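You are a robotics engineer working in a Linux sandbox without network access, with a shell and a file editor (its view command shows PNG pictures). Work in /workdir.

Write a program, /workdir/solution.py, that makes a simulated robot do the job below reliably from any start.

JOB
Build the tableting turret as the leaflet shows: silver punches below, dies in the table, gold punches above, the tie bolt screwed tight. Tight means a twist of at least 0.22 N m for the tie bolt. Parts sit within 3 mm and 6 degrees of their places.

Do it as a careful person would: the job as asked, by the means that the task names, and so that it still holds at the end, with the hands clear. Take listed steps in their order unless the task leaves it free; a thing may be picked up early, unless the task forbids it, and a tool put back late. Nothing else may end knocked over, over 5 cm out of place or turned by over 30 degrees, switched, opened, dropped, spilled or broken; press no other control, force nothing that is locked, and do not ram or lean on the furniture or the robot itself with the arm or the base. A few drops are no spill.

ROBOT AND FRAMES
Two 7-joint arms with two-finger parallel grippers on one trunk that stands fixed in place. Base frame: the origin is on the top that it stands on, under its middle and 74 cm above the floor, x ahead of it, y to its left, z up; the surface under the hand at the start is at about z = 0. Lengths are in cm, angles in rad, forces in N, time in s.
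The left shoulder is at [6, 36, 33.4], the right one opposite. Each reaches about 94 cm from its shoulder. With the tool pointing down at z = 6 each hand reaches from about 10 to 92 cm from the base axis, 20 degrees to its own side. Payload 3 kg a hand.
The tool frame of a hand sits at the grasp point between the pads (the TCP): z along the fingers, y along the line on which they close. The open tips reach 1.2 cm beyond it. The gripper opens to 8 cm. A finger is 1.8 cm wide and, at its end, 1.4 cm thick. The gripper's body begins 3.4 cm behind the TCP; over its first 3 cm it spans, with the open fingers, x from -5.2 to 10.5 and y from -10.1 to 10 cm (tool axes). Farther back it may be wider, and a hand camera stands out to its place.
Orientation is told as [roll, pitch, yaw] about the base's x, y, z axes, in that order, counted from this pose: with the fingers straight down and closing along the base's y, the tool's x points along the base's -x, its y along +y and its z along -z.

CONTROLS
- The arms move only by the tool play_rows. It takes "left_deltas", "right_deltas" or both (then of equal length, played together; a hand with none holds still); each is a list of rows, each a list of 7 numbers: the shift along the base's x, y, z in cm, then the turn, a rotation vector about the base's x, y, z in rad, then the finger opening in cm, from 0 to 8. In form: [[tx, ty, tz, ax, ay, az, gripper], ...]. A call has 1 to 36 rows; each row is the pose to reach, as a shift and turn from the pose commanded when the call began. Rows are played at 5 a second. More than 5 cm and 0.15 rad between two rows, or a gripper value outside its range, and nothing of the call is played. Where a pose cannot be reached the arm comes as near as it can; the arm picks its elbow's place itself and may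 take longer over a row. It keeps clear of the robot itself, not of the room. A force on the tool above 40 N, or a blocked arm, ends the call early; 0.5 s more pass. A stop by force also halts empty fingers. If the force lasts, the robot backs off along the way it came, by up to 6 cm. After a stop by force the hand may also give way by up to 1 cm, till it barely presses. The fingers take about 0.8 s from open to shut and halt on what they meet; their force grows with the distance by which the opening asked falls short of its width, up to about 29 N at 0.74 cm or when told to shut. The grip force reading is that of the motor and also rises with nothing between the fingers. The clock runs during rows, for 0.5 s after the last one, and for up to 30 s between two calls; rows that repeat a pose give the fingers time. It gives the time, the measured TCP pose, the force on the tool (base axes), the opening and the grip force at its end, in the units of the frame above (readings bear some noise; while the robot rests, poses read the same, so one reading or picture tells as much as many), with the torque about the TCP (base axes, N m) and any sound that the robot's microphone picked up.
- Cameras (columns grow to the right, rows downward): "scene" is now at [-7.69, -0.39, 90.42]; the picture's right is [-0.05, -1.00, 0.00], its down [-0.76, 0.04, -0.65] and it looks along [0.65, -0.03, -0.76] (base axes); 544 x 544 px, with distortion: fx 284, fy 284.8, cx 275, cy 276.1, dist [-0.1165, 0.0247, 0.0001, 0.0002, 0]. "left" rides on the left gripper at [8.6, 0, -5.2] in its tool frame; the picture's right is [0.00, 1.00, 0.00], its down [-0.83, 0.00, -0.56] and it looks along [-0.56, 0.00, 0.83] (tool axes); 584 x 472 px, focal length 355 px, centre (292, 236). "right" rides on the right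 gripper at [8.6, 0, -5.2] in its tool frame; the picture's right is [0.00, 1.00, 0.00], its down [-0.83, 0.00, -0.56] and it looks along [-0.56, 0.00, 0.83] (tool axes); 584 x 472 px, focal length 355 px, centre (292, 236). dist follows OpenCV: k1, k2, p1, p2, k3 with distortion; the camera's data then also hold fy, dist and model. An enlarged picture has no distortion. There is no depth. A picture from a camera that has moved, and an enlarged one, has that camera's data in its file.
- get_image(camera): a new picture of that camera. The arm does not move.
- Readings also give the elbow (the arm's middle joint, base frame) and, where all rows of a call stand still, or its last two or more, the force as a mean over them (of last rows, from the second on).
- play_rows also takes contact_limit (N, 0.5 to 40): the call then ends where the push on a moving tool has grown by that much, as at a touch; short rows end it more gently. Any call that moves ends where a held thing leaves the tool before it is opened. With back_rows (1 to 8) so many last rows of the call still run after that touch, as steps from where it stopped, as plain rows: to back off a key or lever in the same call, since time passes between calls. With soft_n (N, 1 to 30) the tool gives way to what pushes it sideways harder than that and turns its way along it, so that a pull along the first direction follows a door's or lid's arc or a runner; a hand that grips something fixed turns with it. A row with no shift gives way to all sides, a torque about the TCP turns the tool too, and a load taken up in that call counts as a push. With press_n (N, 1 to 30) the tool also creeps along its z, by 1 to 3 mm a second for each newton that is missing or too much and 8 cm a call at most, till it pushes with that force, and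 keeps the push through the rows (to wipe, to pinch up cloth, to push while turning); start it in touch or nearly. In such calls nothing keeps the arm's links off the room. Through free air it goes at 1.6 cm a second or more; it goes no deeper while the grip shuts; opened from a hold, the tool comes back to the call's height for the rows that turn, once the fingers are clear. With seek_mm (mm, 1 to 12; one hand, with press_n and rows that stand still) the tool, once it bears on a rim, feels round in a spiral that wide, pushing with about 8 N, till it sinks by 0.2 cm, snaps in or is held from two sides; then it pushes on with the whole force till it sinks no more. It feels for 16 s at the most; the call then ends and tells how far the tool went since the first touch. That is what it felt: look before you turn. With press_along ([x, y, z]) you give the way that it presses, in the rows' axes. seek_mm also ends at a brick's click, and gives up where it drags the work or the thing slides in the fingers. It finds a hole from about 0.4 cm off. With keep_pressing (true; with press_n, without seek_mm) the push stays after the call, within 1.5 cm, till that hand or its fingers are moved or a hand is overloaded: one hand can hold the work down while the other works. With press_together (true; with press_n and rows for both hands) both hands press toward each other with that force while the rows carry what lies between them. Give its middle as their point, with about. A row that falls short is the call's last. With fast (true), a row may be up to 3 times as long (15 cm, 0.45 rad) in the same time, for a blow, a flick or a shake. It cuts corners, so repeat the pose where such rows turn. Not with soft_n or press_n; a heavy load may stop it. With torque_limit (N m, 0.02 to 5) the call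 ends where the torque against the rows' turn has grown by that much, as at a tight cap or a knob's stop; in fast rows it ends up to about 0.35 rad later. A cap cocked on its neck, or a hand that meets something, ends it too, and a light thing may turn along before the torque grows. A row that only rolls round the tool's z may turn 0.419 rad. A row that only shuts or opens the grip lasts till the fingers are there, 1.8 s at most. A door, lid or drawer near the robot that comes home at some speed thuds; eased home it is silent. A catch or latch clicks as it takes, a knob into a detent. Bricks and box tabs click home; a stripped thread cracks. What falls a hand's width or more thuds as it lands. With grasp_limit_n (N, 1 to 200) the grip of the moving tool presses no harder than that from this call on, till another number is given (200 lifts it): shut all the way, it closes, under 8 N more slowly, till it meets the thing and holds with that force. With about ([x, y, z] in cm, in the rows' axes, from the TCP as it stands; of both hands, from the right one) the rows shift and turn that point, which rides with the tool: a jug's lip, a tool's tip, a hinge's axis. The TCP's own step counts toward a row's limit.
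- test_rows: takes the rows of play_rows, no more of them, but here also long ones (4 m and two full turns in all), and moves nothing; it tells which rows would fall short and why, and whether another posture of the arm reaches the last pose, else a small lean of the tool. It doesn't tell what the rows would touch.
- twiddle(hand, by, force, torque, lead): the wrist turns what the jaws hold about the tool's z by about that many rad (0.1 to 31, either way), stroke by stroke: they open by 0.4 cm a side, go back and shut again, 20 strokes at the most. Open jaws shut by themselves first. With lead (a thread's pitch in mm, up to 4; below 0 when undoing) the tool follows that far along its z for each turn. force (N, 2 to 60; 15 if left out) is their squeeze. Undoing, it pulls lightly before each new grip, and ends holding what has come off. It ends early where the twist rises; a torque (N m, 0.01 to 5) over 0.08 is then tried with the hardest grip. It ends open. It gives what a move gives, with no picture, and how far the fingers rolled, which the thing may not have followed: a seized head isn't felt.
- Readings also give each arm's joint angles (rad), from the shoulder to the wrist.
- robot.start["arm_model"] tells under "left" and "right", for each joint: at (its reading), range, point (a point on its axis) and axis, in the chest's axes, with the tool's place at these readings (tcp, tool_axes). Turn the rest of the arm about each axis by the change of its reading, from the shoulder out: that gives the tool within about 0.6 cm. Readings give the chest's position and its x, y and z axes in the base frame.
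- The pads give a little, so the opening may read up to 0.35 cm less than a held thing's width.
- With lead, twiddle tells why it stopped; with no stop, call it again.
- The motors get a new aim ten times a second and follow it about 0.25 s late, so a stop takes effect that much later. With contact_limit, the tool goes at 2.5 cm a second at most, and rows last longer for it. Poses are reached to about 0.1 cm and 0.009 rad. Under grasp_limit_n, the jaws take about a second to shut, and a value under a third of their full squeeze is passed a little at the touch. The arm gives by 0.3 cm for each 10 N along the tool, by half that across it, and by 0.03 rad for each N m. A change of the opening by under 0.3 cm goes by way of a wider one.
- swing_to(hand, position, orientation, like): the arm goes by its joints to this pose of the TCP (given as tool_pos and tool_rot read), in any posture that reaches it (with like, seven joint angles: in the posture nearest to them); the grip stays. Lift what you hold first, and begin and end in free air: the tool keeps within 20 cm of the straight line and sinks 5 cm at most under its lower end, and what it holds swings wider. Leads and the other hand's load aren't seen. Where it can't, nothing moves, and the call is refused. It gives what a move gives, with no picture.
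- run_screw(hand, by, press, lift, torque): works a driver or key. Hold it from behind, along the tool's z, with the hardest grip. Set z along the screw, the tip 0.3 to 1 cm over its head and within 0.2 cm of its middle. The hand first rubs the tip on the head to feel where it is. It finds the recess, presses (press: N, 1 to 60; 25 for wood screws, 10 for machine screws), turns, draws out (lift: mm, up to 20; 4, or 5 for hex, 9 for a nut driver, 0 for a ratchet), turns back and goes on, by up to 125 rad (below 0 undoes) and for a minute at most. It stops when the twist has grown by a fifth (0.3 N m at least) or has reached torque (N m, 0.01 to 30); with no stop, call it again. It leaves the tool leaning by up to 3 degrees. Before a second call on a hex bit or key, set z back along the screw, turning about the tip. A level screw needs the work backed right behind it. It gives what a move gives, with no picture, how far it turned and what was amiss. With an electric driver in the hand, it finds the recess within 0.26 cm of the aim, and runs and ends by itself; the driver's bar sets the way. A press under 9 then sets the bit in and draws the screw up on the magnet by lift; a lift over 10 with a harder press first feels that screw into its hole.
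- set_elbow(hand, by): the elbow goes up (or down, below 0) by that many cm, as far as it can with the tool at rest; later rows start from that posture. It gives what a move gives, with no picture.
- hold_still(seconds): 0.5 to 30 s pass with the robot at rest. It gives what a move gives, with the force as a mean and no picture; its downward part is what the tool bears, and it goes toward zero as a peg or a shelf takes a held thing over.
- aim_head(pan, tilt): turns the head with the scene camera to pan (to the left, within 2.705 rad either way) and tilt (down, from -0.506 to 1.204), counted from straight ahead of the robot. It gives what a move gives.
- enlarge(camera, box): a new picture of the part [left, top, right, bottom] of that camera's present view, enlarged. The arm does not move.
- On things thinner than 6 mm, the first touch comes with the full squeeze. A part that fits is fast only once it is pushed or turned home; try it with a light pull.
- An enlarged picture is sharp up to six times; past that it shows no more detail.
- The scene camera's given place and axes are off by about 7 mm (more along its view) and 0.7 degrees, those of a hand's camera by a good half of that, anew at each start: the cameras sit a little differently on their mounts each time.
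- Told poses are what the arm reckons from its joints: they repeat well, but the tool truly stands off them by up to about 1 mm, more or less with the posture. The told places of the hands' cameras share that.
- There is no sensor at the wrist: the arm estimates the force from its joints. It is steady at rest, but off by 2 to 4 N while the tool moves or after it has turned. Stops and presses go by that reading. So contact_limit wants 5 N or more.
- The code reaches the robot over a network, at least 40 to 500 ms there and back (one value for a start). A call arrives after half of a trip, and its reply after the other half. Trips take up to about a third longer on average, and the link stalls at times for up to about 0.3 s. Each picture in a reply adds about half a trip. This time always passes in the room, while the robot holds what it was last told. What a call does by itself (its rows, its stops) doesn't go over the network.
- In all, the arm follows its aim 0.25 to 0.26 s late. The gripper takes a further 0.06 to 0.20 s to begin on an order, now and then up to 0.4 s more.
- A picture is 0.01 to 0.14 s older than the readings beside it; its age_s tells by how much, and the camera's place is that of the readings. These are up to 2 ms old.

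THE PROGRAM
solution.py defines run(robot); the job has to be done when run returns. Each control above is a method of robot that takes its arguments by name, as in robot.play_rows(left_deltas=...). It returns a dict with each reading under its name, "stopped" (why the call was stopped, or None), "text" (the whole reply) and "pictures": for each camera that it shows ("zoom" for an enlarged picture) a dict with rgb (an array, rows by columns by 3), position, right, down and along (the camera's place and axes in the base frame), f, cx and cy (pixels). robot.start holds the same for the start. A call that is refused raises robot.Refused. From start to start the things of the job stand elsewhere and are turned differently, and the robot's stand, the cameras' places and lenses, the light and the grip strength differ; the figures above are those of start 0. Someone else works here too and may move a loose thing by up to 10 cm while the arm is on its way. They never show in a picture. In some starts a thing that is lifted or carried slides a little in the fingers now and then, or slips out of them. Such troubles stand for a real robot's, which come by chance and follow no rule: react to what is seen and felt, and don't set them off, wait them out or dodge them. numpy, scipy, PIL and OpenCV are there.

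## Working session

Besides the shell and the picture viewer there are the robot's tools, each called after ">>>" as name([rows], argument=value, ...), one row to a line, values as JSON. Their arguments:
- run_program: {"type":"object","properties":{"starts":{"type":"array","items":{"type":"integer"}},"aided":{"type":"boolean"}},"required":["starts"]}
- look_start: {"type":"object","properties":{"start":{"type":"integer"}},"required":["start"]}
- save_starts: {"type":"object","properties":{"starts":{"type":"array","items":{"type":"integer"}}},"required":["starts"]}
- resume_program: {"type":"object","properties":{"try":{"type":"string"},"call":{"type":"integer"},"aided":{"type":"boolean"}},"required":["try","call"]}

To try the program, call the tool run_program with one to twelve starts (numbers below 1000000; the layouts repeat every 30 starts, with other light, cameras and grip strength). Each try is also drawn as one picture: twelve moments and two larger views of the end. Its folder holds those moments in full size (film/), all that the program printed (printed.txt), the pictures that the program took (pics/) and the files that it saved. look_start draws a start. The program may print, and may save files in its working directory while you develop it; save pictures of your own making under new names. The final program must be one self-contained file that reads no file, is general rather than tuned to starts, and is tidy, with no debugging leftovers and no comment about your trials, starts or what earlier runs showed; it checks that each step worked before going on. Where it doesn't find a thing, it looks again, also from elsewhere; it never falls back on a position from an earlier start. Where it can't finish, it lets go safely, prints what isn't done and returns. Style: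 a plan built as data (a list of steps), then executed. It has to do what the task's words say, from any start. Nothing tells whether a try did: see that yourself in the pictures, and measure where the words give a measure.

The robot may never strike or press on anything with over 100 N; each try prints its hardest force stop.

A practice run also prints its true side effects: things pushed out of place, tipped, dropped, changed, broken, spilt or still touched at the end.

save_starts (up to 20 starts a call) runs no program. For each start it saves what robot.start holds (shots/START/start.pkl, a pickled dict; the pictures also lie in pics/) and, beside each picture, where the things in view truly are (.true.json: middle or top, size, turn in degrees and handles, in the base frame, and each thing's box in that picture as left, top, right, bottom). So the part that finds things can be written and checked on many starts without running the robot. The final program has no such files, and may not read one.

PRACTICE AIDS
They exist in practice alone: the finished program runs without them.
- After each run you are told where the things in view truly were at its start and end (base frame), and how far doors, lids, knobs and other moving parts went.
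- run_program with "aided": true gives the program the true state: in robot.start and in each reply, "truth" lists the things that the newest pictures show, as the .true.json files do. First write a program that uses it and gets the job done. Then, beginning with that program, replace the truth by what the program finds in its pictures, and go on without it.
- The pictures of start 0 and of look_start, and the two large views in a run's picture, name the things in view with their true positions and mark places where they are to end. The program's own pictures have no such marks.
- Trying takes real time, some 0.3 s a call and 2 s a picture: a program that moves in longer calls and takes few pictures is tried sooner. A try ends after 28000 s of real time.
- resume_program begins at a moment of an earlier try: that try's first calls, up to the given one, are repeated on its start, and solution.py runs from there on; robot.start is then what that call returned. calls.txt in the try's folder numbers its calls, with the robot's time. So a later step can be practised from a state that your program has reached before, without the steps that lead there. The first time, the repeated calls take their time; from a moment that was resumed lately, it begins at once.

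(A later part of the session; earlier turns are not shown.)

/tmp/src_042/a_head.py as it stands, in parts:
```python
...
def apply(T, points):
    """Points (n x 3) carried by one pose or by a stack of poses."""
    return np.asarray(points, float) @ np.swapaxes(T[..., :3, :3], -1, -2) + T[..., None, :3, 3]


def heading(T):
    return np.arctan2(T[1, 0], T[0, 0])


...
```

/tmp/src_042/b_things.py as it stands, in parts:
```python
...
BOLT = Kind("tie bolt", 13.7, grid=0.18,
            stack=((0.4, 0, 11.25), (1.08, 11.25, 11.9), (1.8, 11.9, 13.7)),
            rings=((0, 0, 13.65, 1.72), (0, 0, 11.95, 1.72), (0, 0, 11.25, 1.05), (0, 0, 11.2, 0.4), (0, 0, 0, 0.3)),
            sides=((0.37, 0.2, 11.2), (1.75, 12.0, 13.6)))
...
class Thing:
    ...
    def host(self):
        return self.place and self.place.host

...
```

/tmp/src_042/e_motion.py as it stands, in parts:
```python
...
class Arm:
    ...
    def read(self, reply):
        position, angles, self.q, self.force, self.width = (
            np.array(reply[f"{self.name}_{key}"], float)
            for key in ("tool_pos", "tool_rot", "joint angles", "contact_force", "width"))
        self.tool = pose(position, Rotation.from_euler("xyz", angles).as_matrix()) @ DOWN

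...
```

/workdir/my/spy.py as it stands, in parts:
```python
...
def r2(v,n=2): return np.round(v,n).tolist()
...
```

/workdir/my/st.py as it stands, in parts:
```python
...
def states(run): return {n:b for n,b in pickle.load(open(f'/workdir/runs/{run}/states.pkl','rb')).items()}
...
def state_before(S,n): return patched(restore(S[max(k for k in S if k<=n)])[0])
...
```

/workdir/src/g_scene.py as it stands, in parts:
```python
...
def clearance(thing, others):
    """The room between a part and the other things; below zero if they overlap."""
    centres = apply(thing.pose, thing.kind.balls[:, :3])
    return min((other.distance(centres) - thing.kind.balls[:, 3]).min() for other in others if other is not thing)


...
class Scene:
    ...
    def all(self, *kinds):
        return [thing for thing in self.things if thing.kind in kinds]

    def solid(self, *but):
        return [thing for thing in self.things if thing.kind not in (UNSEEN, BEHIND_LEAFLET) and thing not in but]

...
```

```bash
cd /workdir && cat src/b_things.py src/f_grasp.py src/e_motion.py
```

```text
# ---------------------------------------------------------------- the things of the job

PITCH_RADIUS = 3.8          # the four stations stand on this circle
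RACK_PITCH = 5.5
PUNCH_LENGTH = 13.34
SLOT_FLOOR, TRAY_FLOOR = 0.8, 0.4
STATIONS = [PITCH_RADIUS * np.array([np.cos(a), np.sin(a), 0]) for a in around(4)]


@dataclass(eq=False)
class Kind:
    """The shape of a thing, and the edges by which it is found."""
    name: str
    face: float                 # height of the face that shows best from above
    period: float = 0.0         # turn about z after which it looks the same; 0 if it is round
    stack: tuple = ()           # round sections: radius, bottom, top
    boxes: tuple = ()           # square sections: pose, half sizes
    rings: tuple = ()           # round edges: x, y, z, radius
    corners: tuple = ()         # a closed run of straight edges
    sides: tuple = ()           # round sections whose outline shows
    pockets: tuple = ()         # round edges through which one can look a little way down
    tipped: object = None       # the kind whose edges it shows when it does not stand upright
    hue: str = "grey"
    grid: float = 0.14          # cell size for searching

    def __post_init__(self):
        points, ways = [np.empty((0, 3))], [np.empty((0, 3))]
        for x, y, z, radius in self.rings:
            a = around(int(20 + 10 * radius))
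            points.append(np.c_[x + radius * np.cos(a), y + radius * np.sin(a), z + 0 * a])
            ways.append(np.c_[-np.sin(a), np.cos(a), 0 * a])
        for a, b in zip(self.corners, np.roll(self.corners, -1, axis=0)):
            points.append(np.linspace(a, b, int(norm(b - a) * 2.5))[1:-1])
            ways.append(unit(b - a) + 0 * points[-1])
        self.points, self.ways = np.vstack(points), np.vstack(ways)
        self.height = self.stack[-1][2] if self.stack else self.face
        self.radius = max([0] + [r for r, _, _ in self.stack] + [norm(T[:3, 3]) + norm(half) for T, half in self.boxes])
        self.size = np.hypot(self.radius, self.height / 2)
        self.balls = np.array([ball for section in self.stack for ball in fill(*section)]).reshape(-1, 4)


def fill(radius, bottom, top):
    """Balls (x, y, z, radius) that stand for a round section."""
    r = min(radius, (top - bottom) / 2)
    return [((radius - r) * np.cos(a), (radius - r) * np.sin(a), z, r)
            for z in np.linspace(bottom + r, top - r, int(np.ceil((top - bottom - 2 * r) / 1.3 + 0.99)))
            for a in around(1 if r == radius else int(4 + 2 * radius))]


def stations(z, radius):
    return tuple((x, y, z, radius) for x, y, _ in STATIONS)


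def block(name, length, width, height, floor=None, **more):
    """A square block; given the height of a floor, a tray with a rim."""
    half = np.array([length, width, height]) / 2
    corners = [(x * half[0], y * half[1], height) for x, y in ((1, 1), (-1, 1), (-1, -1), (1, -1))]
    boxes = [(pose(), np.r_[half[:2], floor or height])]
    for way in (X, -X, Y, -Y) if floor else ():
        boxes.append((pose((half - 0.2) * way + half * Z), np.where(way, 0.2, half)))
    return Kind(name, height, boxes=tuple(boxes), corners=corners, grid=0.3, **more)


BASE = Kind("turret base", 3.6, QUARTER, grid=0.2,
            stack=((7.5, 0, 1.2), (5.8, 1.2, 3.6), (1.5, 3.6, 12.44), (1.2, 12.44, 13.14)),
            rings=((0, 0, 1.2, 7.37), (0, 0, 3.6, 5.75), (0, 0, 12.44, 1.5), (0, 0, 13.14, 0.54))
            + stations(3.6, 1.42))
TABLE = Kind("die table", 3.0, QUARTER, grid=0.2,
             stack=((5.8, 0, 3.0), (1.5, 3.0, 7.0), (1.2, 7.0, 7.7)),
             rings=((0, 0, 3.0, 5.75), (0, 0, 7.0, 1.46), (0, 0, 7.65, 0.49)) + stations(3.0, 1.6),
             pockets=stations(3.0, 1.5))
GUIDE = Kind("punch guide", 2.2, QUARTER, hue="blue", grid=0.2,
             stack=((5.4, 0, 2.2), (1.5, 2.2, 4.4)),
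             rings=((0, 0, 2.2, 5.36), (0, 0, 4.4, 1.46), (0, 0, 4.35, 0.48)) + stations(2.15, 1.05))
LOWER = Kind("lower punch", PUNCH_LENGTH,
             stack=((1.25, 0, 0.7), (0.95, 0.7, 10.4), (0.55, 10.4, PUNCH_LENGTH)),
             rings=((0, 0, PUNCH_LENGTH - 0.05, 0.5), (0, 0, 0.3, 1.25)),
             sides=((0.96, 1.2, 9.8), (0.55, 11.0, 13.2)))
UPPER = Kind("upper punch", PUNCH_LENGTH, hue="gold",
             stack=((0.55, 0, 2.6), (0.95, 2.6, 12.6), (1.25, 12.6, PUNCH_LENGTH)),
             rings=((0, 0, PUNCH_LENGTH - 0.08, 1.2), (0, 0, 0.03, 0.53)),
             sides=((0.96, 3.4, 12.1), (0.55, 0.2, 2.0)))
TIPPED_DIE = Kind("tipped die", 2.22, rings=tuple((0, 0, z, radius) for z in (0, 2.22) for radius in (1.46, 0.57)),
                  sides=3 * ((1.51, 0.2, 2.0),))
DIE = Kind("ring die", 2.22, tipped=TIPPED_DIE, grid=0.12,
           stack=((1.51, 0, 2.22),), rings=((0, 0, 2.22, 1.46), (0, 0, 2.22, 0.57)), sides=((1.51, 0.2, 2.0),))
DIE_BORE = Kind("bore of a die", 2.22, rings=((0, 0, 2.22, 0.57),))
DIE_FACE = Kind("even face of a die", 2.22, rings=((0, 0, 2.22, 0.95), (0, 0, 2.22, 1.1)))
BOLT = Kind("tie bolt", 13.7, grid=0.18,
            stack=((0.4, 0, 11.25), (1.08, 11.25, 11.9), (1.8, 11.9, 13.7)),
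            rings=((0, 0, 13.65, 1.72), (0, 0, 11.95, 1.72), (0, 0, 11.25, 1.05), (0, 0, 11.2, 0.4), (0, 0, 0, 0.3)),
            sides=((0.37, 0.2, 11.2), (1.75, 12.0, 13.6)))
PLATES, PUNCHES, RODS = (BASE, TABLE, GUIDE), (LOWER, UPPER), (LOWER, UPPER, BOLT)
LOWER_SLOTS = (np.arange(4) - 1.5) * RACK_PITCH
UPPER_SLOTS, BOLT_SLOT = (np.arange(4) - 2) * RACK_PITCH, 2 * RACK_PITCH
LOWER_RACK = block("lower punch block", 22.4, 6.5, 3.0, period=np.pi,
                   rings=tuple((x, 0, 3.0, 1.42) for x in LOWER_SLOTS))
UPPER_RACK = block("upper punch block", 27.8, 6.5, 5.35, period=2 * np.pi, hue="grey or gold",
                   rings=tuple((x, 0, 5.35, 1.08) for x in UPPER_SLOTS) + ((BOLT_SLOT, 0, 5.35, 0.52),))
TRAY = block("tray", 14.0, 13.0, 1.0, TRAY_FLOOR, period=np.pi, hue="blue")
LEAFLET = Kind("leaflet", 0.0, 2 * np.pi, grid=0.5,
               corners=((-21, 0, 0), (21, 0, 0), (21, 15, 26.4), (-21, 15, 26.4)),
               boxes=((pose((0, 9.24, 12.21)) @ turn(1.054 * X), np.array([21, 15.2, 2])),))
BEHIND_LEAFLET = Kind("what the leaflet hides", 0.0, boxes=((pose((0, 20, 12)), np.array([17, 5, 12])),
                                                            (pose((0, 32, 13)), np.array([27, 8, 13]))))
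UNSEEN = Kind("what has not been seen yet", 0.0, boxes=((pose((62, 0, -20)), np.array([46, 56, 20])),))
POLE = Kind("head pole", 0.0, stack=((5.2, 0, 5),),
            boxes=((pose((-4, 0, 7)), np.array([9.5, 3.8, 3])),
                   (pose((-5, 0, 50)) @ turn(-0.056 * Y), np.array([3.4, 3.4, 48]))))
PEDESTAL = Kind("arm pedestal", 0.0, stack=((10.2, 0, 14), (9, 14, 39)),
                boxes=((pose((-5, 0, 0)), np.array([9, 11, 3])), (pose((-6, 0, 5)), np.array([8, 10, 5]))))


@dataclass(frozen=True)
class Seat:
    """Where a kind of part goes in the turret."""
    height: float               # of its underside
    guide: Kind                 # the plate whose hole or spigot it meets first
    depth: float                # how far it goes on from there
    count: int = 1


SEATS = {LOWER: Seat(1.2, BASE, 2.4, 4), TABLE: Seat(12.44, BASE, 2.2), DIE: Seat(13.22, TABLE, 2.22, 4),
         GUIDE: Seat(19.44, TABLE, 0.7), BOLT: Seat(13.0, GUIDE, 10.85), UPPER: Seat(14.54, GUIDE, 7.1, 4)}
SLOTS = {LOWER: (LOWER_RACK, LOWER_SLOTS), UPPER: (UPPER_RACK, UPPER_SLOTS), BOLT: (UPPER_RACK, [BOLT_SLOT])}
STOCK = {LOWER_RACK: LOWER, UPPER_RACK: UPPER}


@dataclass(eq=False)
class Place:
    """Where a part may rest: in a hole of a host, or on the bench."""
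    offset: np.ndarray
    host: object = None         # the turret base or a rack
    depth: float = 0.0          # how far the part goes in

    @property
    def pose(self):
        return self.host.pose @ self.offset if self.host else self.offset


@dataclass(eq=False)
class Thing:
    kind: Kind
    pose: np.ndarray
    place: Place = None         # the hole that it sits in
    support: float = 0.0        # how well the last pictures bore it out, up to 1
    losses: int = 0             # how often it had to be found again

    @property
    def host(self):
        return self.place and self.place.host

    @property
    def middle(self):
        return apply(self.pose, [self.kind.height / 2 * Z])[0]

    @property
    def upright(self):
        return lean(self.pose) < 0.35

    @property
    def streaky(self):
        """A fallen punch mirrors the bench, so it shows by the streaks on its shank rather than by its outline."""
        return self.kind in PUNCHES and not self.upright

    def shows_streaks(self, eye):
        return self.streaky and abs(unit(eye - self.middle) @ self.pose[:3, 2]) < 0.8

    def edges(self, eye):
        """Points on the edges and outline that may show from the eye, and the edges' directions."""
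        kind = self.kind if self.upright else self.kind.tipped or self.kind
        points, ways = [kind.points], [kind.ways]
        to_eye = apply(inv(self.pose), [eye])[0] * [1, 1, 0]
        for radius, bottom, top in kind.sides:
            share = radius / max(norm(to_eye), 1e-6)
            if share < 0.5:
                heights = np.linspace(bottom, top, int(4 + 4 * (top - bottom)))[:, None] * Z
                for side in np.array([-1, 1]) * np.sqrt(1 - share ** 2):
                    points.append(heights + radius * (share * unit(to_eye) + side * np.cross(Z, unit(to_eye))))
                    ways.append(Z + 0 * heights)
        return apply(self.pose, np.vstack(points)), np.vstack(ways) @ self.pose[:3, :3].T

    def hides(self, points, eye, grow):
        """Which points lie behind this thing, grown by so much, as seen from the eye."""
        back = inv(self.pose)
        hidden = np.zeros(len(points), bool)
        start = apply(back, points)
        way = apply(back, [eye]) - start + 1e-9
        for *centre, radius in self.kind.pockets if grow > 0 else ():
            mouth = start + way * (centre[2] + 2 * grow - start[:, 2:]).clip(0) / way[:, 2:]
            inside = np.maximum(norm(start - centre, axis=1), norm(mouth - centre, axis=1)) < radius
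            start[inside] = mouth[inside]
        a, b = (way[:, :2] ** 2).sum(1), (start[:, :2] * way[:, :2]).sum(1)
        for radius, bottom, top in self.kind.stack:
            root = np.sqrt(np.maximum(0, b * b - a * ((start[:, :2] ** 2).sum(1) - (radius + grow) ** 2)))
            ends = (np.array([[bottom - grow], [top + grow]]) - start[:, 2]) / way[:, 2]
            leaves = np.minimum((-b + root) / a, ends.max(0)).clip(None, 1)
            hidden |= np.maximum((-b - root) / a, ends.min(0)).clip(0) < leaves
        for place, half in self.kind.boxes:
            start = apply(inv(place) @ back, points)
            way = apply(inv(place) @ back, [eye]) - start + 1e-9
            ends = (np.array([-half - grow, half + grow])[:, None] - start) / way
            hidden |= ends.min(0).max(1).clip(0) < ends.max(0).min(1).clip(None, 1)
        return hidden

    def distance(self, points):
        """Signed distance of points from the thing's surface."""
        local = apply(inv(self.pose), points)
        away = np.hypot(local[..., 0], local[..., 1])
        outs = [np.stack([away - r, np.abs(local[..., 2] - (a + b) / 2) - (b - a) / 2], -1)
                for r, a, b in self.kind.stack]
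        outs += [np.abs(apply(inv(place), local)) - half for place, half in self.kind.boxes]
        return np.min([norm(out.clip(0), axis=-1) + out.max(-1).clip(None, 0) for out in outs], axis=0)


def slots(rack, kind):
    return [Place(pose((x, 0, SLOT_FLOOR)), rack, rack.kind.face - SLOT_FLOOR) for x in SLOTS[kind][1]]


def deviation(thing, other_pose):
    """How far the ends and the rim of a part are from where they would be in the other pose."""
    miss = inv(other_pose) @ thing.pose
    ends = np.array([0 * Z, thing.kind.height * Z])
    spin = abs(wrap(heading(miss), thing.kind.period)) if thing.kind.period else 0
    return max(*norm(apply(miss, ends) - ends, axis=1), PITCH_RADIUS * spin, 6 * lean(miss))


def lying(kind):
    """The pose in which a rod or a die rests on its side, its middle over the origin."""
    rims = np.array([(radius, z) for radius, bottom, top in kind.stack for z in (bottom, top)])
    slopes = np.linspace(-0.2, 0.2, 401)[:, None]
    heights = (rims[:, 0] * np.cos(slopes) - (rims[:, 1] - kind.height / 2) * np.sin(slopes)).max(1)
    return pose(heights.min() * Z) @ turn((QUARTER - slopes[heights.argmin(), 0]) * Y) @ pose(-kind.height / 2 * Z)


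# ---------------------------------------------------------------- choosing a grasp

SPINS = np.array([turn(angle * Z) for angle in around(24)])
STAND_OFF = 7.0             # from this far back the hand's camera has the grasp point in its middle
HOVER = 3.0                 # a held part waits this far above its hole
PLAY = 1.4                  # the fingers open this much wider than what they close on


@dataclass(eq=False)
class Hold:
    """A way to hold a part."""
    tool: np.ndarray            # the tool's pose in the part's frame
    width: float
    cost: float = 0.0
    short: float = 0.0          # held so, the part has to be let go this far above its seat
    wide: float = 0.0           # the widest section that the fingers pass on their way
    hanging: bool = False       # bears the part only while that hangs straight down

    @property
    def opening(self):
        return max(self.width, self.wide) + PLAY


def holds(floor, width, degrees, cost=0.0, **more):
    """Holds across a round section, the fingers above the height floor, at these tilts of the tool."""
    return [Hold(pose((floor + 1.2 * np.cos(t) + 0.9 * abs(np.sin(t))) * Z) @ turn(t * Y) @ DOWN,
                 width, cost + 1.3 * abs(t), **more) for t in np.radians(degrees)]


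def side_holds(height, width, past, degrees, cost=0.0, **more):
    """Holds from the side at this height, the fingers reaching so far past the part's axis."""
    return [Hold(pose((1.2 * np.sin(t) + np.sign(t) * (0.9 * abs(np.cos(t)) - past), 0, height)) @ turn(t * Y) @ DOWN,
                 width, cost + 0.5 * abs(np.cos(t)), **more) for t in np.radians(degrees)]


def shank_holds(heights, width, past):
    """Holds by which a rod that lies in a tight spot may still be got at."""
    return [hold for height in heights for hold in side_holds(height, width, past, ACROSS, 3 + 0.3 * abs(height - 7))]


def face_hold(radius):
    """A hold on the two faces of a die that lies on its side, this far from its axis."""
    return Hold(pose((radius, 0, DIE.height / 2), np.transpose([-Y, Z, -X])), DIE.height, 5.0)


TILTS = (0, 15, 30, 45, -15, -30)
ACROSS = (60, 75, 90, 105, 120, -60, -75, -90, -105, -120)
HOLDS = {
    BASE: holds(9.6, 3.0, TILTS + (55,)) + side_holds(11.3, 3.0, 0.7, (45, 60, 75), 2.0),
    TABLE: holds(4.3, 3.0, TILTS + (55,)) + side_holds(6.5, 3.0, 0.7, (30, 37, 45, 55), 2.0),
    GUIDE: holds(2.4, 3.0, TILTS + (55,)) + side_holds(4.0, 3.0, 0.7, (30, 37, 45, 55), 2.0),
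< truncated lines 287-355 >
...ated for each arm, or None if there is none."""
    grasps = []
    for arm, (costs, postures) in ratings.items():
        costs = costs + arm.effort(postures[:, :, 0])
        index, spin = np.unravel_index(costs.argmin(), costs.shape)
        hold = replace(choices[index], tool=SPINS[spin] @ choices[index].tool)
        grasps.append(Grasp(costs[index, spin], arm, hold, postures[index, spin, 0]))
    return min((grasp for grasp in grasps if np.isfinite(grasp.cost)), key=lambda grasp: grasp.cost, default=None)


def carrying_grasp(kind, takings, leavings, keyed):
    """The cheapest grasp with which one arm can take a part and leave it; a keyed part fits by quarter turns."""
    misfit = np.where(keyed * (np.subtract.outer(*[np.arange(len(SPINS))] * 2) % (len(SPINS) // 4)), np.inf, 0)
    ratings = {}
    for arm, (take, before) in takings.items():
        leave, after = leavings[arm]
        carry = 0.12 * norm((before[:, :, None, 2] - after[:, None, :, 2]) * JOINT_WEIGHTS, axis=-1)
        ratings[arm] = take + (carry + misfit + leave[:, None]).min(2), before
    return cheapest_grasp(HOLDS[kind], ratings)


# ---------------------------------------------------------------- moving

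HAND_MARGIN, ARM_MARGIN, SWING_MARGIN, OTHER_ARM_MARGIN = 0.3, 0.6, 3.0, 4.5
SWIVELS = (0.0, 0.3, -0.35, 0.6, -0.7, 0.85, 1.1)
SIDESTEPS = np.array([pose((out * np.cos(a), out * np.sin(a), rise)) @ turn(spin * Z)
                      for out, rise, spin in ((1, 3, 0), (3, 2, 0), (3, 7, 0), (8, 4, 0), (5, 9, 0.4), (5, 9, -0.4))
                      for a in around(6)])
JOINT_WEIGHTS = np.array([3, 3, 2, 2, 1, 1, 0.5])


def gaps(centres, radii, things):
    """The room round each ball, to the bench and to these things, as far as it matters."""
    radii = np.broadcast_to(radii, centres.shape[:-1])
    room = np.minimum(centres[..., 2] - radii, SWING_MARGIN)
    for thing in things:
        near = norm(centres - thing.middle, axis=-1) - radii < thing.kind.size + SWING_MARGIN
        if near.any():
            room[near] = np.minimum(room[near], thing.distance(centres[near]) - radii[near])
    return room


def hand_balls(opening, load=None, hold=None):
    """Balls in the tool frame for the hand, and for a thing of the kind load that it holds so."""
    balls = [finger_balls(opening), HAND_BALLS + [0, 0, 0, HAND_MARGIN]]
    if load:
        balls.append(np.c_[apply(inv(hold.tool), load.balls[:, :3]), load.balls[:, 3]])
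    return np.vstack(balls)


def hand_room(tools, balls, things):
    return gaps(apply(tools, balls[:, :3]), balls[:, 3], things).min(-1)


class Arm:
    """One arm with its hand and camera."""

    def __init__(self, name, robot, things):
        self.name, self.robot, self.things = name, robot, things
        self.kinematics = Kinematics(robot.start["arm_model"][name], robot.start["chest position"])
        self.side = self.kinematics.side
        self.other = None
        self.held, self.hold = None, None       # the thing in the hand, and the hold that was chosen for it
        self.grip = None                        # the tool's very pose in that thing's frame
        self.shunned = []                       # postures that the arm refused, or in which it met something
        self.read(robot.start)
        self.aim, self.opening = self.tool, 8.0
        self.lens = Lens(robot.start["pictures"][name], self.tool)
        self.parking = self.kinematics.solve([pose((40, 52 * self.side, 45)) @ DOWN])[0][0]

    def read(self, reply):
        position, angles, self.q, self.force, self.width = (
            np.array(reply[f"{self.name}_{key}"], float)
            for key in ("tool_pos", "tool_rot", "joint angles", "contact_force", "width"))
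        self.tool = pose(position, Rotation.from_euler("xyz", angles).as_matrix()) @ DOWN

    def call(self, control, **arguments):
        try:
            reply = getattr(self.robot, control)(**arguments)
        except self.robot.Refused as refusal:
            self.shunned += [arguments["like"]] if "like" in arguments else []
            raise Trouble(f"the {self.name} arm refused: {refusal}") from None
        self.read(reply)
        self.other.read(reply)
        if self.held:
            thing, before = self.held, self.held.middle
            thing.pose = self.tool @ inv(self.grip)
            if self.width < min(self.hold.width - 0.5, 0.7 * self.hold.width):
                self.held, thing.pose = None, pose((0.6 * before + 0.4 * thing.middle) * [1, 1, 0])
                raise Trouble(f"the {thing.kind.name} slipped out of the {self.name} hand", thing)
        return reply

    @property
    def parked(self):
        return norm((self.tool - self.kinematics.tool(self.parking[None])[0])[:3, 3]) < 1

    @property
    def waiting(self):
        """The posture in which this arm stands while the other one moves."""
        return self.q if self.held else self.parking

    # -- where there is room

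    def obstacles(self, *but):
        return [thing for thing in self.things if thing is not self.held and thing not in but]

    def balls(self):
        return hand_balls(max(self.opening, self.width), self.held and self.held.kind, self.hold)

    def arm_room(self, q, things, other_q):
        """The room round the links in these postures: to the things, the other arm and the arm itself."""
        hand = apply(self.kinematics.tool(q), [(0, 0, 0), (0, 7, -7), (0, -7, -7), (7, 0, -7), (-3, 0, -13)])
        centres = np.concatenate([self.kinematics.balls(q), hand], axis=1)
        radii = np.r_[ARM_BALLS[:, 4], np.full(hand.shape[1], 5.0)]
        room = gaps(centres[:, OUTER:len(ARM_BALLS)], ARM_BALLS[OUTER:, 4] + ARM_MARGIN, things).min(1)
        other = np.r_[self.other.kinematics.balls(other_q[None])[0, 1::2],
                      apply(self.other.kinematics.tool(other_q[None])[0], [(0, 6, -5), (0, -6, -5)])]
        apart = norm(centres[:, OUTER:, None] - other, axis=-1).min(2) - radii[OUTER:] - 6 - OTHER_ARM_MARGIN
        folded = norm(hand[:, :, None] - centres[:, None, :OUTER + 1], axis=-1).min(2) - 13.5
        return np.minimum(room, np.minimum(apart.min(1), folded.min(1)))

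    def hides(self, point, ways):
        """Whether the arm or its hand stands in each of these directions from a point."""
        centres = np.r_[apply(self.tool, HAND_BALLS[:, :3]), self.kinematics.balls(self.q[None])[0]] - point
        radii = np.r_[HAND_BALLS[:, 3], ARM_BALLS[:, 4]] + 1
        return (norm(centres, axis=1) ** 2 - (ways @ centres.T).clip(0) ** 2 < radii ** 2).any(1)

    def aversion(self, q):
        """A cost for postures like those that went wrong; what went wrong twice is ruled out."""
        cost = 4 * np.exp(-(norm(q[..., None, :] - np.reshape(self.shunned, (-1, 7)), axis=-1) / 0.4) ** 2).sum(-1)
        return np.where(cost < 5, cost, np.inf)

    def rate(self, paths, things):
        """For runs of tool poses (runs x poses x 4 x 4): what each costs the arm, and its postures."""
        count, length = paths.shape[:2]
        costs, postures = np.full(count, np.inf), np.zeros((count, length, 7))
        wrists = paths[..., :3, 3] - 21 * paths[..., :3, 2] - self.kinematics.shoulder
        for swivel in SWIVELS:
            runs = np.flatnonzero((costs > abs(swivel)) & (norm(wrists, axis=-1).max(1) < 81))
            if not len(runs):
                break
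            q = np.zeros((len(runs), 0, 7))
            for k in range(length):
                step, ok = self.kinematics.solve(paths[runs, k], swivel, q[:, -1] if k else None)
                if k:
                    ok &= np.abs(step - q[:, -1]).max(1, initial=0) < 0.9
                runs, q = runs[ok], np.concatenate([q, step[:, None]], axis=1)[ok]
            room = self.arm_room(q.reshape(-1, 7), things, self.other.waiting).reshape(-1, length).min(1)
            cost = abs(swivel) + (self.kinematics.strain(q) + self.aversion(q)).max(1) + tightness(room, 3)
            cost[room <= 0] = np.inf
            better = cost < costs[runs]
            costs[runs[better]], postures[runs[better]] = cost[better], q[better]
        return costs, postures

    def rate_poses(self, tools):
        """What it costs to bring the empty hand to each of these poses, and the postures."""
        free = hand_room(tools, hand_balls(8), self.things) > 1.5
        costs, postures = np.full(len(tools), np.inf), np.zeros((len(tools), 1, 7))
        costs[free], postures[free] = self.rate(tools[free, None], self.things)
        return costs + self.effort(postures[:, 0]), postures[:, 0]

    def effort(self, postures):
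        return 0.08 * norm((postures - self.q) * JOINT_WEIGHTS, axis=-1) + (0 if self.other.parked else 0.3)

    # -- going places

    def room(self, q):
        things = self.obstacles()
        return np.minimum(hand_room(self.kinematics.tool(q), self.balls(), things),
                          self.arm_room(q, things, self.other.q))

    def swing_is_free(self, start, end, slope):
        """Whether the way between two postures is free, with a margin that grows from both its ends."""
        q = np.linspace(start, end, int(6 + 25 * np.abs(end - start).max()))
        tools = self.kinematics.tool(q)
        tips = norm(tools[:, 2, :3] - unit(np.linspace(*tools[[0, -1], 2, :3], len(q))), axis=1)
        if self.held and (tips > np.clip((q[:, 3] - STRETCHED) / 4, 0.025, 0.2)).any():
            return False                        # a load stays level, the more so on a stretched arm
        room, aversion = self.room(q), self.aversion(q)
        if aversion.max() > aversion[[0, -1]].max() + 2:
            return False
        gone = np.r_[0, np.cumsum(norm(np.diff(tools[:, :3, 3], axis=0), axis=1))]
        needed = np.minimum(min(room[0], 0) + slope * gone, min(room[-1], 0) + slope * (gone[-1] - gone))
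        inside = np.abs(tools[:, 1, 3]).max() < BENCH[1, 1] + (0 if self.held else 12)
        return inside and bool((room >= np.minimum(needed, 8 * slope) - 1e-6).all())

    def vias(self, goal):
        """Free postures above and beside the direct way to the goal posture, none of which tips a load."""
        shares = np.linspace(0, 1, 7)[:, None]
        postures = self.q + shares * (goal - self.q)
        tools, found = self.kinematics.tool(postures), []
        for q, tool, up in zip(postures, tools, unit((1 - shares) * tools[0, 2, :3] + shares * tools[-1, 2, :3])):
            level = pose(tool[:3, 3], (turn(np.cross(tool[:3, :3] @ up, Z)) @ tool)[:3, :3])
            outward = unit((tool[:3, 3] - self.kinematics.shoulder) * [1, 1, 0])
            vias = [pose(rise * Z + out * (0.4 * rise + 3) * outward) @ level
                    for rise in (2, 7, 14, 23, 35) for out in (-1, 0, 1)]
            vias.append(pose(self.kinematics.shoulder + 45 * outward + 14 * Z, level[:3, :3]))
            found.append(self.kinematics.solve(vias, self.kinematics.swivel(q), q))
        for q, tool in zip(postures[[0, -1]], tools[[0, -1]]):
            vias = pose(tool[:3, 3]) @ SIDESTEPS @ pose(axes=tool[:3, :3])
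            found.append(self.kinematics.solve(vias, self.kinematics.swivel(q), q))
        if not self.held:
            aloft = [pose((x, y * self.side, 48)) @ DOWN for x in (35, 58) for y in (5, 36)]
            found.append(self.kinematics.solve(aloft))
        return np.vstack([q[ok] for q, ok in found])

    def route(self, goal):
        """Postures that lead to the goal posture through free air, or None."""
        vias = self.vias(goal)
        for slope in (0.3, 0.12, 0.02):
            nodes = np.vstack([self.q, goal, vias[(self.room(vias) > 4 * slope) & (self.aversion(vias) < 1)]])
            lengths = norm((nodes[:, None] - nodes) * JOINT_WEIGHTS, axis=-1) + 0.5
            free = set()
            while True:
                before = csgraph.dijkstra(lengths, indices=0, return_predecessors=True)[1]
                if before[1] < 0:
                    break
                way = [1]
                while way[0]:
                    way.insert(0, before[way[0]])
                for a, b in set(zip(way, way[1:])) - free:
                    if not self.swing_is_free(nodes[a], nodes[b], slope):
                        lengths[a, b] = lengths[b, a] = np.inf
                        break
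                    free.add((a, b))
                else:
                    return nodes[way[1:]]
        return None

    def swing(self, goal):
        """Goes by the joints to a posture, in as many pieces as keep the tool near its straight way."""
        way = self.kinematics.tool(np.linspace(self.q, goal, 9))
        bow = way[:, :3, 3] - np.linspace(way[0, :3, 3], way[-1, :3, 3], 9)
        if norm(bow, axis=1).max() > 14 or bow[:, 2].min() < -3 or np.abs(goal - self.q).max() > 2.6:
            self.swing((self.q + goal) / 2)
            return self.swing(goal)
        reply = self.call("swing_to", hand=self.name, position=way[-1, :3, 3].tolist(),
                          orientation=roll_pitch_yaw(way[-1] @ DOWN), like=goal.tolist())
        self.arrive(way[-1], reply)
        if reply["stopped"]:
            self.shunned.append(self.q)
            raise Trouble(f"the {self.name} arm was stopped on its way: {reply['stopped']}")

    def travel(self, goal):
        if np.abs(goal - self.q).max() < 0.005:
            return
        if goal is not self.parking and not self.other.held:
            self.other.park()
        way = self.route(goal)
        if way is None:
            raise Trouble(f"there is no free way for the {self.name} arm")
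        for posture in way:
            self.swing(posture)

    def park(self):
        if not self.parked:
            self.travel(self.parking)

    def arrive(self, goal, reply):
        """Notes the pose from which the next rows count, and tells whether the goal was reached."""
        reached = not reply["stopped"] and norm((goal - self.tool)[:3, 3]) < 0.4 + 0.03 * norm(self.force)
        self.aim = goal if reached else self.tool
        return reached

    def line(self, goal, speed=10.0, **options):
        """Moves the tool straight to a pose at so many cm a second, and tells whether it got there."""
        move = np.r_[(goal - self.aim)[:3, 3], rotvec(goal @ inv(self.aim))]
        count = int(np.clip(np.ceil(max(5 * norm(move[:3]) / speed, 10 * norm(move[3:]))), 1, 36))
        rows = [[*(move * k / count).tolist(), self.opening] for k in range(1, count + 1)]
        return self.arrive(goal, self.call("play_rows", **{f"{self.name}_deltas": rows}, **options))

    def stay(self, count, **options):
        return self.call("play_rows", **{f"{self.name}_deltas": [[0.0] * 6 + [self.opening]] * count}, **options)

    def fingers(self, opening):
        self.opening = float(np.clip(opening, 0, 8))
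        self.stay(2)

    def picture(self):
        return Picture(self.robot.get_image(camera=self.name)["pictures"][self.name], self.lens, self.width)


def tightness(room, weight):
    return weight * np.exp(-1.5 * np.maximum(room, 0))
```

```bash
cd /workdir && sed -n 48,125p src/f_grasp.py; cat my/rehearse.py; grep -n "" runs/026_start86/debug.txt | grep -iE "bolt|push|nudge" | cut -c1-200 | head -50
```

```text
HOLDS = {
    BASE: holds(9.6, 3.0, TILTS + (55,)) + side_holds(11.3, 3.0, 0.7, (45, 60, 75), 2.0),
    TABLE: holds(4.3, 3.0, TILTS + (55,)) + side_holds(6.5, 3.0, 0.7, (30, 37, 45, 55), 2.0),
    GUIDE: holds(2.4, 3.0, TILTS + (55,)) + side_holds(4.0, 3.0, 0.7, (30, 37, 45, 55), 2.0),
    DIE: holds(1.2, 3.0, TILTS, short=1.2) + holds(0.3, 3.0, TILTS + (52,))
    + side_holds(1.7, 3.0, 1.2, (45, 55), 1.0) + side_holds(2.0, 3.0, 0.7, (30, 37, 45, 55), 2.0)
    + side_holds(1.1, 3.0, 1.0, (75, 90, 105), 4.0) + [face_hold(radius) for radius in (0.2, 1.0)],
    LOWER: holds(11.1, 1.1, TILTS, hanging=True) + side_holds(8.6, 1.9, 0.7, (45, 60, 75, 90, -45, -60), 1.5)
    + shank_holds((3, 6, 9), 1.9, 0.55),
    UPPER: holds(10.1, 1.9, (0,), wide=2.5, hanging=True) + holds(11.8, 2.5, TILTS, 0.3, hanging=True)
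    + side_holds(10.3, 1.9, 0.7, (60, 75, 90, -60, -75), 1.5, wide=2.5, short=2.0)
    + shank_holds((4.5, 7.5, 10.5), 1.9, 0.55),
    BOLT: holds(11.7, 3.5, TILTS) + side_holds(12.8, 3.5, 1.35, (45, -45) + ACROSS)
    + side_holds(9.6, 0.8, 1.1, (75, 90, 105, 120, -75, -90, -105, -120), 1.0, short=3.0)
    + side_holds(13.3, 3.5, 0.8, (30, 45, 60, -45), 3.0) + shank_holds((1.5, 3, 4.5, 7), 0.8, 0.4),
}


def rate_holds(arm, choices, places, lifted, things):
    """What it costs to take or leave a part at a place, for each hold and each spin about the part's axis.

    The postures are those before the grasp, at it and with the part in the lifted pose.
    """
    tools = np.array([place @ SPINS @ hold.tool for hold, place in zip(choices, places)])
    tops = np.array([lifted @ SPINS @ hold.tool for hold in choices])
    paths = np.stack([tools @ pose(-back * Z) for back in (STAND_OFF, 4, 2, 0)] + [(tools + tops) / 2, tops], axis=2)
    near = [thing for thing in things if thing.distance(paths[:, 0, 4, :3, 3]).min() < 35]
    room = np.zeros(tools.shape[:2])
    for hold, path, row in zip(choices, paths, room):
        balls = hand_balls(hold.opening)
        row[:] = hand_room(path[:, 3], balls, [])
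        for stops in ([3], slice(None)):
            if (row > 0).any():
                row[row > 0] = hand_room(path[row > 0][:, stops], balls, near).min(1)
    costs, postures = np.full(room.shape, np.inf), np.zeros(room.shape + (3, 7))
    costs[room > 0], postures[room > 0] = arm.rate(paths[room > 0][:, (0, 3, 5)], things)
    return costs + tightness(room, 0.6), postures


def lift_of(thing, things):
    """How far a part has to rise to come well clear of what it sits in."""
    heights = np.arange(0, 12, 0.1)
    column = thing.pose[:3, 3] + heights[:, None] * Z
    inside = np.any([other.distance(column) < 0 for other in things if other.kind in (*PLATES, *STOCK)], axis=0)
    return max(HOVER, 1.5 + heights[inside].max(initial=0))


def rate_taking(arm, thing, things):
    choices = HOLDS[thing.kind]
    lifted = pose(lift_of(thing, things) * Z) @ thing.pose
    costs, postures = rate_holds(arm, choices, [thing.pose] * len(choices), lifted, things)
    return costs + [[np.inf if hold.hanging and not thing.upright else hold.cost] for hold in choices], postures


def possible(ratings):
    return any(np.isfinite(costs).any() for costs, _ in ratings.values())


def rate_leaving(arm, choices, place, things):
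    places = [pose(min(hold.short, place.depth) * Z) @ place.pose for hold in choices]
    return rate_holds(arm, choices, places, pose((place.depth + HOVER) * Z) @ place.pose, things)


@dataclass
class Grasp:
    cost: float
    arm: Arm
    hold: Hold
    posture: np.ndarray


def cheapest_grasp(choices, ratings):
    """The best of the holds and spins that were rated for each arm, or None if there is none."""
    grasps = []
    for arm, (costs, postures) in ratings.items():
        costs = costs + arm.effort(postures[:, :, 0])
        index, spin = np.unravel_index(costs.argmin(), costs.shape)
        hold = replace(choices[index], tool=SPINS[spin] @ choices[index].tool)
# runs the plan on the kinematic mock with perfect vision
exec(open('/workdir/my/load.py').read())
for f in('mock','spy'): exec(open(f'/workdir/my/{f}.py').read())
import re,ast
SV={}
for blk in re.split(r'\n(?=\d+ L)',open('/workdir/my/survey.txt').read()):
    SV[int(blk.split()[0])]={m[1]:ast.literal_eval(m[2]) for m in re.finditer(r'     ([a-z ]+) (\[\(.*\)\]) ',blk)}
def world(n):
    tr=SV[n];W=[]
    for k in (BASE,TABLE,GUIDE,DIE):
        W+=[Thing(k,pose([*c[:2],0.4*(k is DIE and c[2]>1.3)])@turn(np.radians(y)*Z)) for c,y,_ in tr[k.name]]
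    while sum(t.kind is DIE for t in W)<4: W.append(Thing(DIE,pose((17.9,48.6,0))))
    for k,rk in((LOWER,LOWER_RACK),(UPPER,UPPER_RACK)):
        c=np.array([t[0] for t in tr[k.name]]);d=c[3]-c[0];c=c.mean(0) if k is LOWER else c[2]
        r=Thing(rk,pose([*c[:2],0])@turn(np.arctan2(d[1],d[0])*Z));W+=[r]+[Thing(k,s.pose,s) for s in slots(r,k)]
    T=pose((49,-3,0))@turn(QUARTER*Z) if W[0].pose[0,3]>50 else pose((51,1,0))@turn(-QUARTER*Z)
    for f in glob.glob(f'/workdir/runs/*_start{n}/world.pkl'):
        w=dict(pickle.load(open(f,'rb')));T=w['leaflet'];W.append(Thing(TRAY,w['tray']))
    W+=[Thing(LEAFLET,T),Thing(BEHIND_LEAFLET,T)]
    c,y,t=tr['tie bolt'][0]
    W.append(Thing(BOLT,pose([*c[:2],0])@turn(np.radians(y-90)*Z)@(lying(BOLT) if t>40 else pose())))
    for f in glob.glob(f'/workdir/runs/*_start{n}/world.pkl'): W[-1].pose=w['tie bolt']
    return W
def go(n,mod=None):
    R=Spy(Mock(n))
    def survey(s):
        s.things+=world(n); b=s.all(BASE)[0].pose[0,3]; s.zone=area_round(np.array([76 if b>50 else 25,0]),np.array([36,60]))
        if mod: mod(s)
    Scene.survey=survey
    def find(s,t=None):
        if t is None: return
        a=min(s.arms,key=lambda a:a.tool[2,3]);k,p=apply(t.pose,[12.6*Z,1.5*Z]);g=a.tool[:3,3]+1.6*unit((a.tool[:3,3]-p)*[1,1,0])
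        t.pose=pose(k)@turn((np.arctan2(*(g-k)[1::-1])-np.arctan2(*(p-k)[1::-1]))*Z)@pose(-k)@t.pose
    Scene.find=find
    def conf(s,*a): return True
    Scene.confirm=Scene.confirm_host=Scene.confirm_grip=Scene.rests=conf
    def take(s,t,g,l,real=TAKE): R.r.shut=lambda h:g.hold.width; real(s,t,g,l)
    Job.take=take
    Mock.twiddle=lambda s,**k:dict(s.st,stopped='torque')
    run(R)
FAILED=[]
def route(s,g,real=Arm.route):
    r=real(s,g)
    if r is None: f=io.BytesIO(); Keeper(f).dump((s,g)); FAILED.append(zlib.compress(f.getvalue()))
    return r
Arm.route=route
TAKE=Job.take;TRIES=2
if sys.argv[0].endswith('rehearse.py'):
  for n in map(int,sys.argv[1:]):
    OUT=open(f'/tmp/reh{n}.txt','w',1); t=time.time(); print('==',n,end=' ')
    try: go(n)
    except (Exception,SystemExit): traceback.print_exc(-2); break
    L=open(f'/tmp/reh{n}.txt').read(); pickle.dump((STATES,FAILED),open(f'/tmp/reh{n}.pkl','wb')); STATES.clear(); FAILED.clear()
    print('   ',re.findall(r'drag .*',L),SPY.n,'calls',round(time.time()-t),'s',' '.join(f'{m[0][0]}{m[1][0]}{m[2][0].upper()}{m[4]}({float(m[3]):.1f})' for m in re.findall(r'take (\w+) (\w+) \[.*\] (\w+) cost (\S+) w \S+ tilt (\S+)',L)),flush=True)
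12:[42 100s cpu119] tie bolt [([47.3, 1.0, 1.2], -99, 0.74), ([58.0, -17.6, 1.5], 0, 0.55), ([17.9, 31.6, 1.2], -81, 0.48)]
15:[42 100s cpu135] site [0.0, 0.0, 0.0] 0.0 ['tie bolt'] 0
16:[42 100s cpu142] site [-3.0, 0.0, 0.0] 6.0 ['tie bolt'] 0
17:[42 100s cpu151] site [0.0, -3.0, 0.0] 6.0 ['tie bolt'] 0
18:[42 100s cpu159] site [0.5, 3.0, 0.0] 6.04 ['tie bolt'] 0
19:[42 100s cpu167] site [-3.0, -3.0, 0.0] 7.24 ['tie bolt'] 0
20:[42 100s cpu173] site [3.5, 2.5, 0.0] 7.3 ['tie bolt'] 0
144:[222 502s cpu257] STEP fit the tie bolt 
145:[222 502s cpu258]    drag nudge [50.28, 6.77, 0.0] [-0.97, -0.26, 0.0] 4.0 1.57
147:[238 540s cpu264]    found tie bolt [47.33, 0.9, 1.2] lean 83.3 False ('off', [-0.07, -0.0, -0.0], 'tilt', 83)
148:[238 540s cpu264]    drag nudge [50.42, 6.69, 0.0] [-0.97, -0.26, 0.0] 4.0 1.56
151:[263 603s cpu285]    found tie bolt [47.31, 0.97, 1.0] lean 83.3 False ('off', [-0.09, 0.07, -0.2], 'tilt', 83)
152:[263 603s cpu285]    drag nudge [50.29, 6.78, 0.0] [-0.97, -0.26, 0.0] 4.0 1.57
154:[277 664s cpu318]    found tie bolt [47.27, 0.96, 1.0] lean 83.3 False ('off', [-0.13, 0.06, -0.2], 'tilt', 83)
155:[277 664s cpu319]    drag nudge [50.23, 6.77, 0.0] [-0.97, -0.26, 0.0] 4.0 0.99
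157:[291 698s cpu323]    found tie bolt [45.73, 0.78, 1.2] lean 83.3 False ('off', [-0.17, 0.08, -0.0], 'tilt', 83)
158:[291 698s cpu326] take tie bolt [45.7, 0.8, 1.2] left cost 8.09 w 0.8 tilt 105
165:[311 741s cpu335] take tie bolt [22.8, -17.7, 1.2] right cost 3.93 w 0.8 tilt 75
173:[331 784s cpu341]    rest tie bolt 0.85 moved [0.02, -0.02, 0.04] ('off', [-0.09, 0.15, 0.05], 'tilt', 0)
174:[331 784s cpu341] TROUBLE no tie bolt can be taken to its seat 
175:[331 784s cpu341] STEP fit the tie bolt 
176:[331 784s cpu341] STEP screw the tie bolt tight 
181:[350 822s cpu347] STEP screw the tie bolt tight 
185:[358 950s cpu348]    rest tie bolt 0.96 moved [-0.0, -0.01, 0.01] ('off', [-0.02, 0.14, 0.03], 'tilt', 0)
```

```bash
cd /workdir && cat > my/t26.py <<'E'
exec(open('/workdir/my/st.py').read())
import time
S=states('026_start86')
j=state_before(S,222)
for t in j.things: print(t.kind.name, r2(t.middle,1), round(np.degrees(heading(t.pose))), t.host.kind.name if t.host else None)
b=j.scene.all(BOLT)[0]
print(apply(b.pose,[0*Z,13.7*Z]))
for o in j.scene.solid(b): 
    c=clearance(b,[o])
    if c<8: print(o.kind.name,c)
E
export OMP_NUM_THREADS=1 OPENBLAS_NUM_THREADS=1; python my/t26.py; ls runs/044_start116/pics | head -30; cat my/load.py
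```

```text
head pole [0.0, 0.0, 2.5] 0 None
arm pedestal [6.0, 36.0, 19.5] 0 None
arm pedestal [6.0, -36.0, 19.5] 0 None
lower punch block [42.4, 21.8, 1.5] 89 None
lower punch [29.9, 2.0, 7.9] 15 turret base
lower punch [26.2, -1.8, 7.9] 105 turret base
lower punch [26.1, 5.8, 7.9] 75 turret base
lower punch [22.3, 1.9, 7.9] 105 turret base
upper punch block [39.5, -14.7, 2.7] -90 None
upper punch [39.5, -3.7, 7.5] -90 upper punch block
upper punch [39.5, -9.2, 7.5] -90 upper punch block
upper punch [39.5, -14.7, 7.5] -58 upper punch block
upper punch [39.4, -20.3, 7.5] -91 upper punch block
leaflet [51.2, 3.1, 0.0] -90 None
what the leaflet hides [50.7, 3.2, -0.0] -90 None
turret base [26.1, 2.0, 6.6] 0 None
die table [26.1, 2.0, 16.3] 0 turret base
punch guide [26.1, 2.0, 21.6] 0 turret base
tray [23.6, 34.9, 0.5] 96 None
ring die [29.9, 2.0, 14.3] 15 turret base
ring die [22.3, 1.9, 14.3] -150 turret base
ring die [26.1, 5.8, 14.3] 90 turret base
ring die [26.2, -1.8, 14.3] -75 turret base
tie bolt [47.3, 1.0, 1.2] -99 None
[[48.42159008  7.67712895  0.39856674]
 [46.22053603 -5.74999949  1.99781121]]
lower punch block 4.012773035972138
upper punch block 1.8576714837166497
upper punch 4.3929293439695805
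upper punch 5.808281481542684
leaflet 2.4670136303454404
000_left.json
000_left.png
000_right.json
000_right.png
000_scene.json
000_scene.png
006_left.json
006_left.png
009_left.json
009_left.png
013_left.json
013_left.png
017_left.json
017_left.png
023_right.json
023_right.png
025_right.json
025_right.png
028_right.json
028_right.png
030_right.json
030_right.png
033_right.json
033_right.png
037_right.json
037_right.png
041_left.json
041_left.png
043_left.json
043_left.png
import glob,pickle,time,sys
exec(''.join(open(f).read() for f in sorted(glob.glob('/workdir/src/*.py'))))
def draw(pic,things,others=(),col=(255,0,0),im=None,s=1):
    if im is None: im=cv2.resize(pic.rgb.clip(0,255).astype(np.uint8),None,fx=s,fy=s,interpolation=cv2.INTER_CUBIC)
    for t in things:
        for u,v in pic.project(visible_edges(pic,t,others)[0]): cv2.circle(im,(int(((u+.5)*s-.5)*8),int(((v+.5)*s-.5)*8)),4,col,-1,cv2.LINE_AA,3)
    return im
def sheet(ims,cols=3,out='/workdir/my/m.png'):
    h=max(i.shape[0] for i in ims);w=max(i.shape[1] for i in ims);M=np.zeros((h*((len(ims)+cols-1)//cols),w*cols,3),np.uint8)
    for k,i in enumerate(ims): M[h*(k//cols):h*(k//cols)+i.shape[0],w*(k%cols):w*(k%cols)+i.shape[1]]=i
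    cv2.imwrite(out,M[...,::-1])
S0=pickle.load(open('/workdir/shots/1/start.pkl','rb'))
def toolof(st,h): return pose(st[h+'_tool_pos'],Rotation.from_euler('xyz',st[h+'_tool_rot']).as_matrix())@DOWN
def mklens(): return {h:Lens(S0['pictures'][h],toolof(S0,h)) for h in('left','right')}
KN={k.name:k for k in (BASE,TABLE,GUIDE,LOWER,UPPER,DIE,BOLT)}
import os,json
np.set_printoptions(linewidth=200,suppress=True)
if os.path.exists('/workdir/my/m.png'): os.remove('/workdir/my/m.png')
def picfiles(run): return sorted([f for f in glob.glob(run+'/pics/*.png') if '/000_' not in f],key=lambda f:int(f.split('/')[-1].split('_')[0]))
def logpics(run,only=None):
    D=pickle.load(open(f'/workdir/runs/{run}/log.pkl','rb'));st=D['start'];L={h:Lens(S0['pictures'][h] if 'pictures' not in st or h not in st['pictures'] else st['pictures'][h],toolof(st if h in st.get('pictures',{}) else S0,h)) for h in('left','right')};P=[]
    for i,(k,a,r) in enumerate(D['log']):
        if k=="get_image" and only and i+1 not in only: continue
        if k=="get_image" and a["camera"] in L:
            p=Picture(r['pictures'][a['camera']],L[a['camera']],st[a['camera']+'_width']);p.n=i+1;p.truth=r.get('truth');P.append(p)
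        elif isinstance(r,dict) and 'left_width' in r: st=r
    import re,ast
    c=re.findall(r'calibrated \d+ (.*)',open(f'/workdir/runs/{run}/debug.txt').read())
    if c:
        for h,e in zip(L,ast.literal_eval(c[-1])): L[h].error=np.array(e)/[1,1,1,100,100,100,100]
    return P
def crop(p,point,half=9,size=380,things=()):
    c=p.project(np.array([point],float))[0];r=half*p.f/norm(p.eye-point);s=size/2/r
    im=cv2.warpAffine(p.rgb.clip(0,255).astype(np.uint8),np.array([[s,0,size/2-s*c[0]],[0,s,size/2-s*c[1]]]),(size,size),flags=cv2.INTER_CUBIC)
    for t in things:
        for u,v in (p.project(visible_edges(p,t,())[0])-c)*s+size/2: cv2.circle(im,(int(u*8),int(v*8)),6,(255,0,0),-1,cv2.LINE_AA,3)
    return cv2.putText(im,str(getattr(p,'n','')),(3,16),0,.6,(255,255,0),2)
def seeing(P,point): return sorted([p for p in P if p.sample(p.free,np.array([point],float))[0]],key=lambda p:norm(p.eye-point))
```

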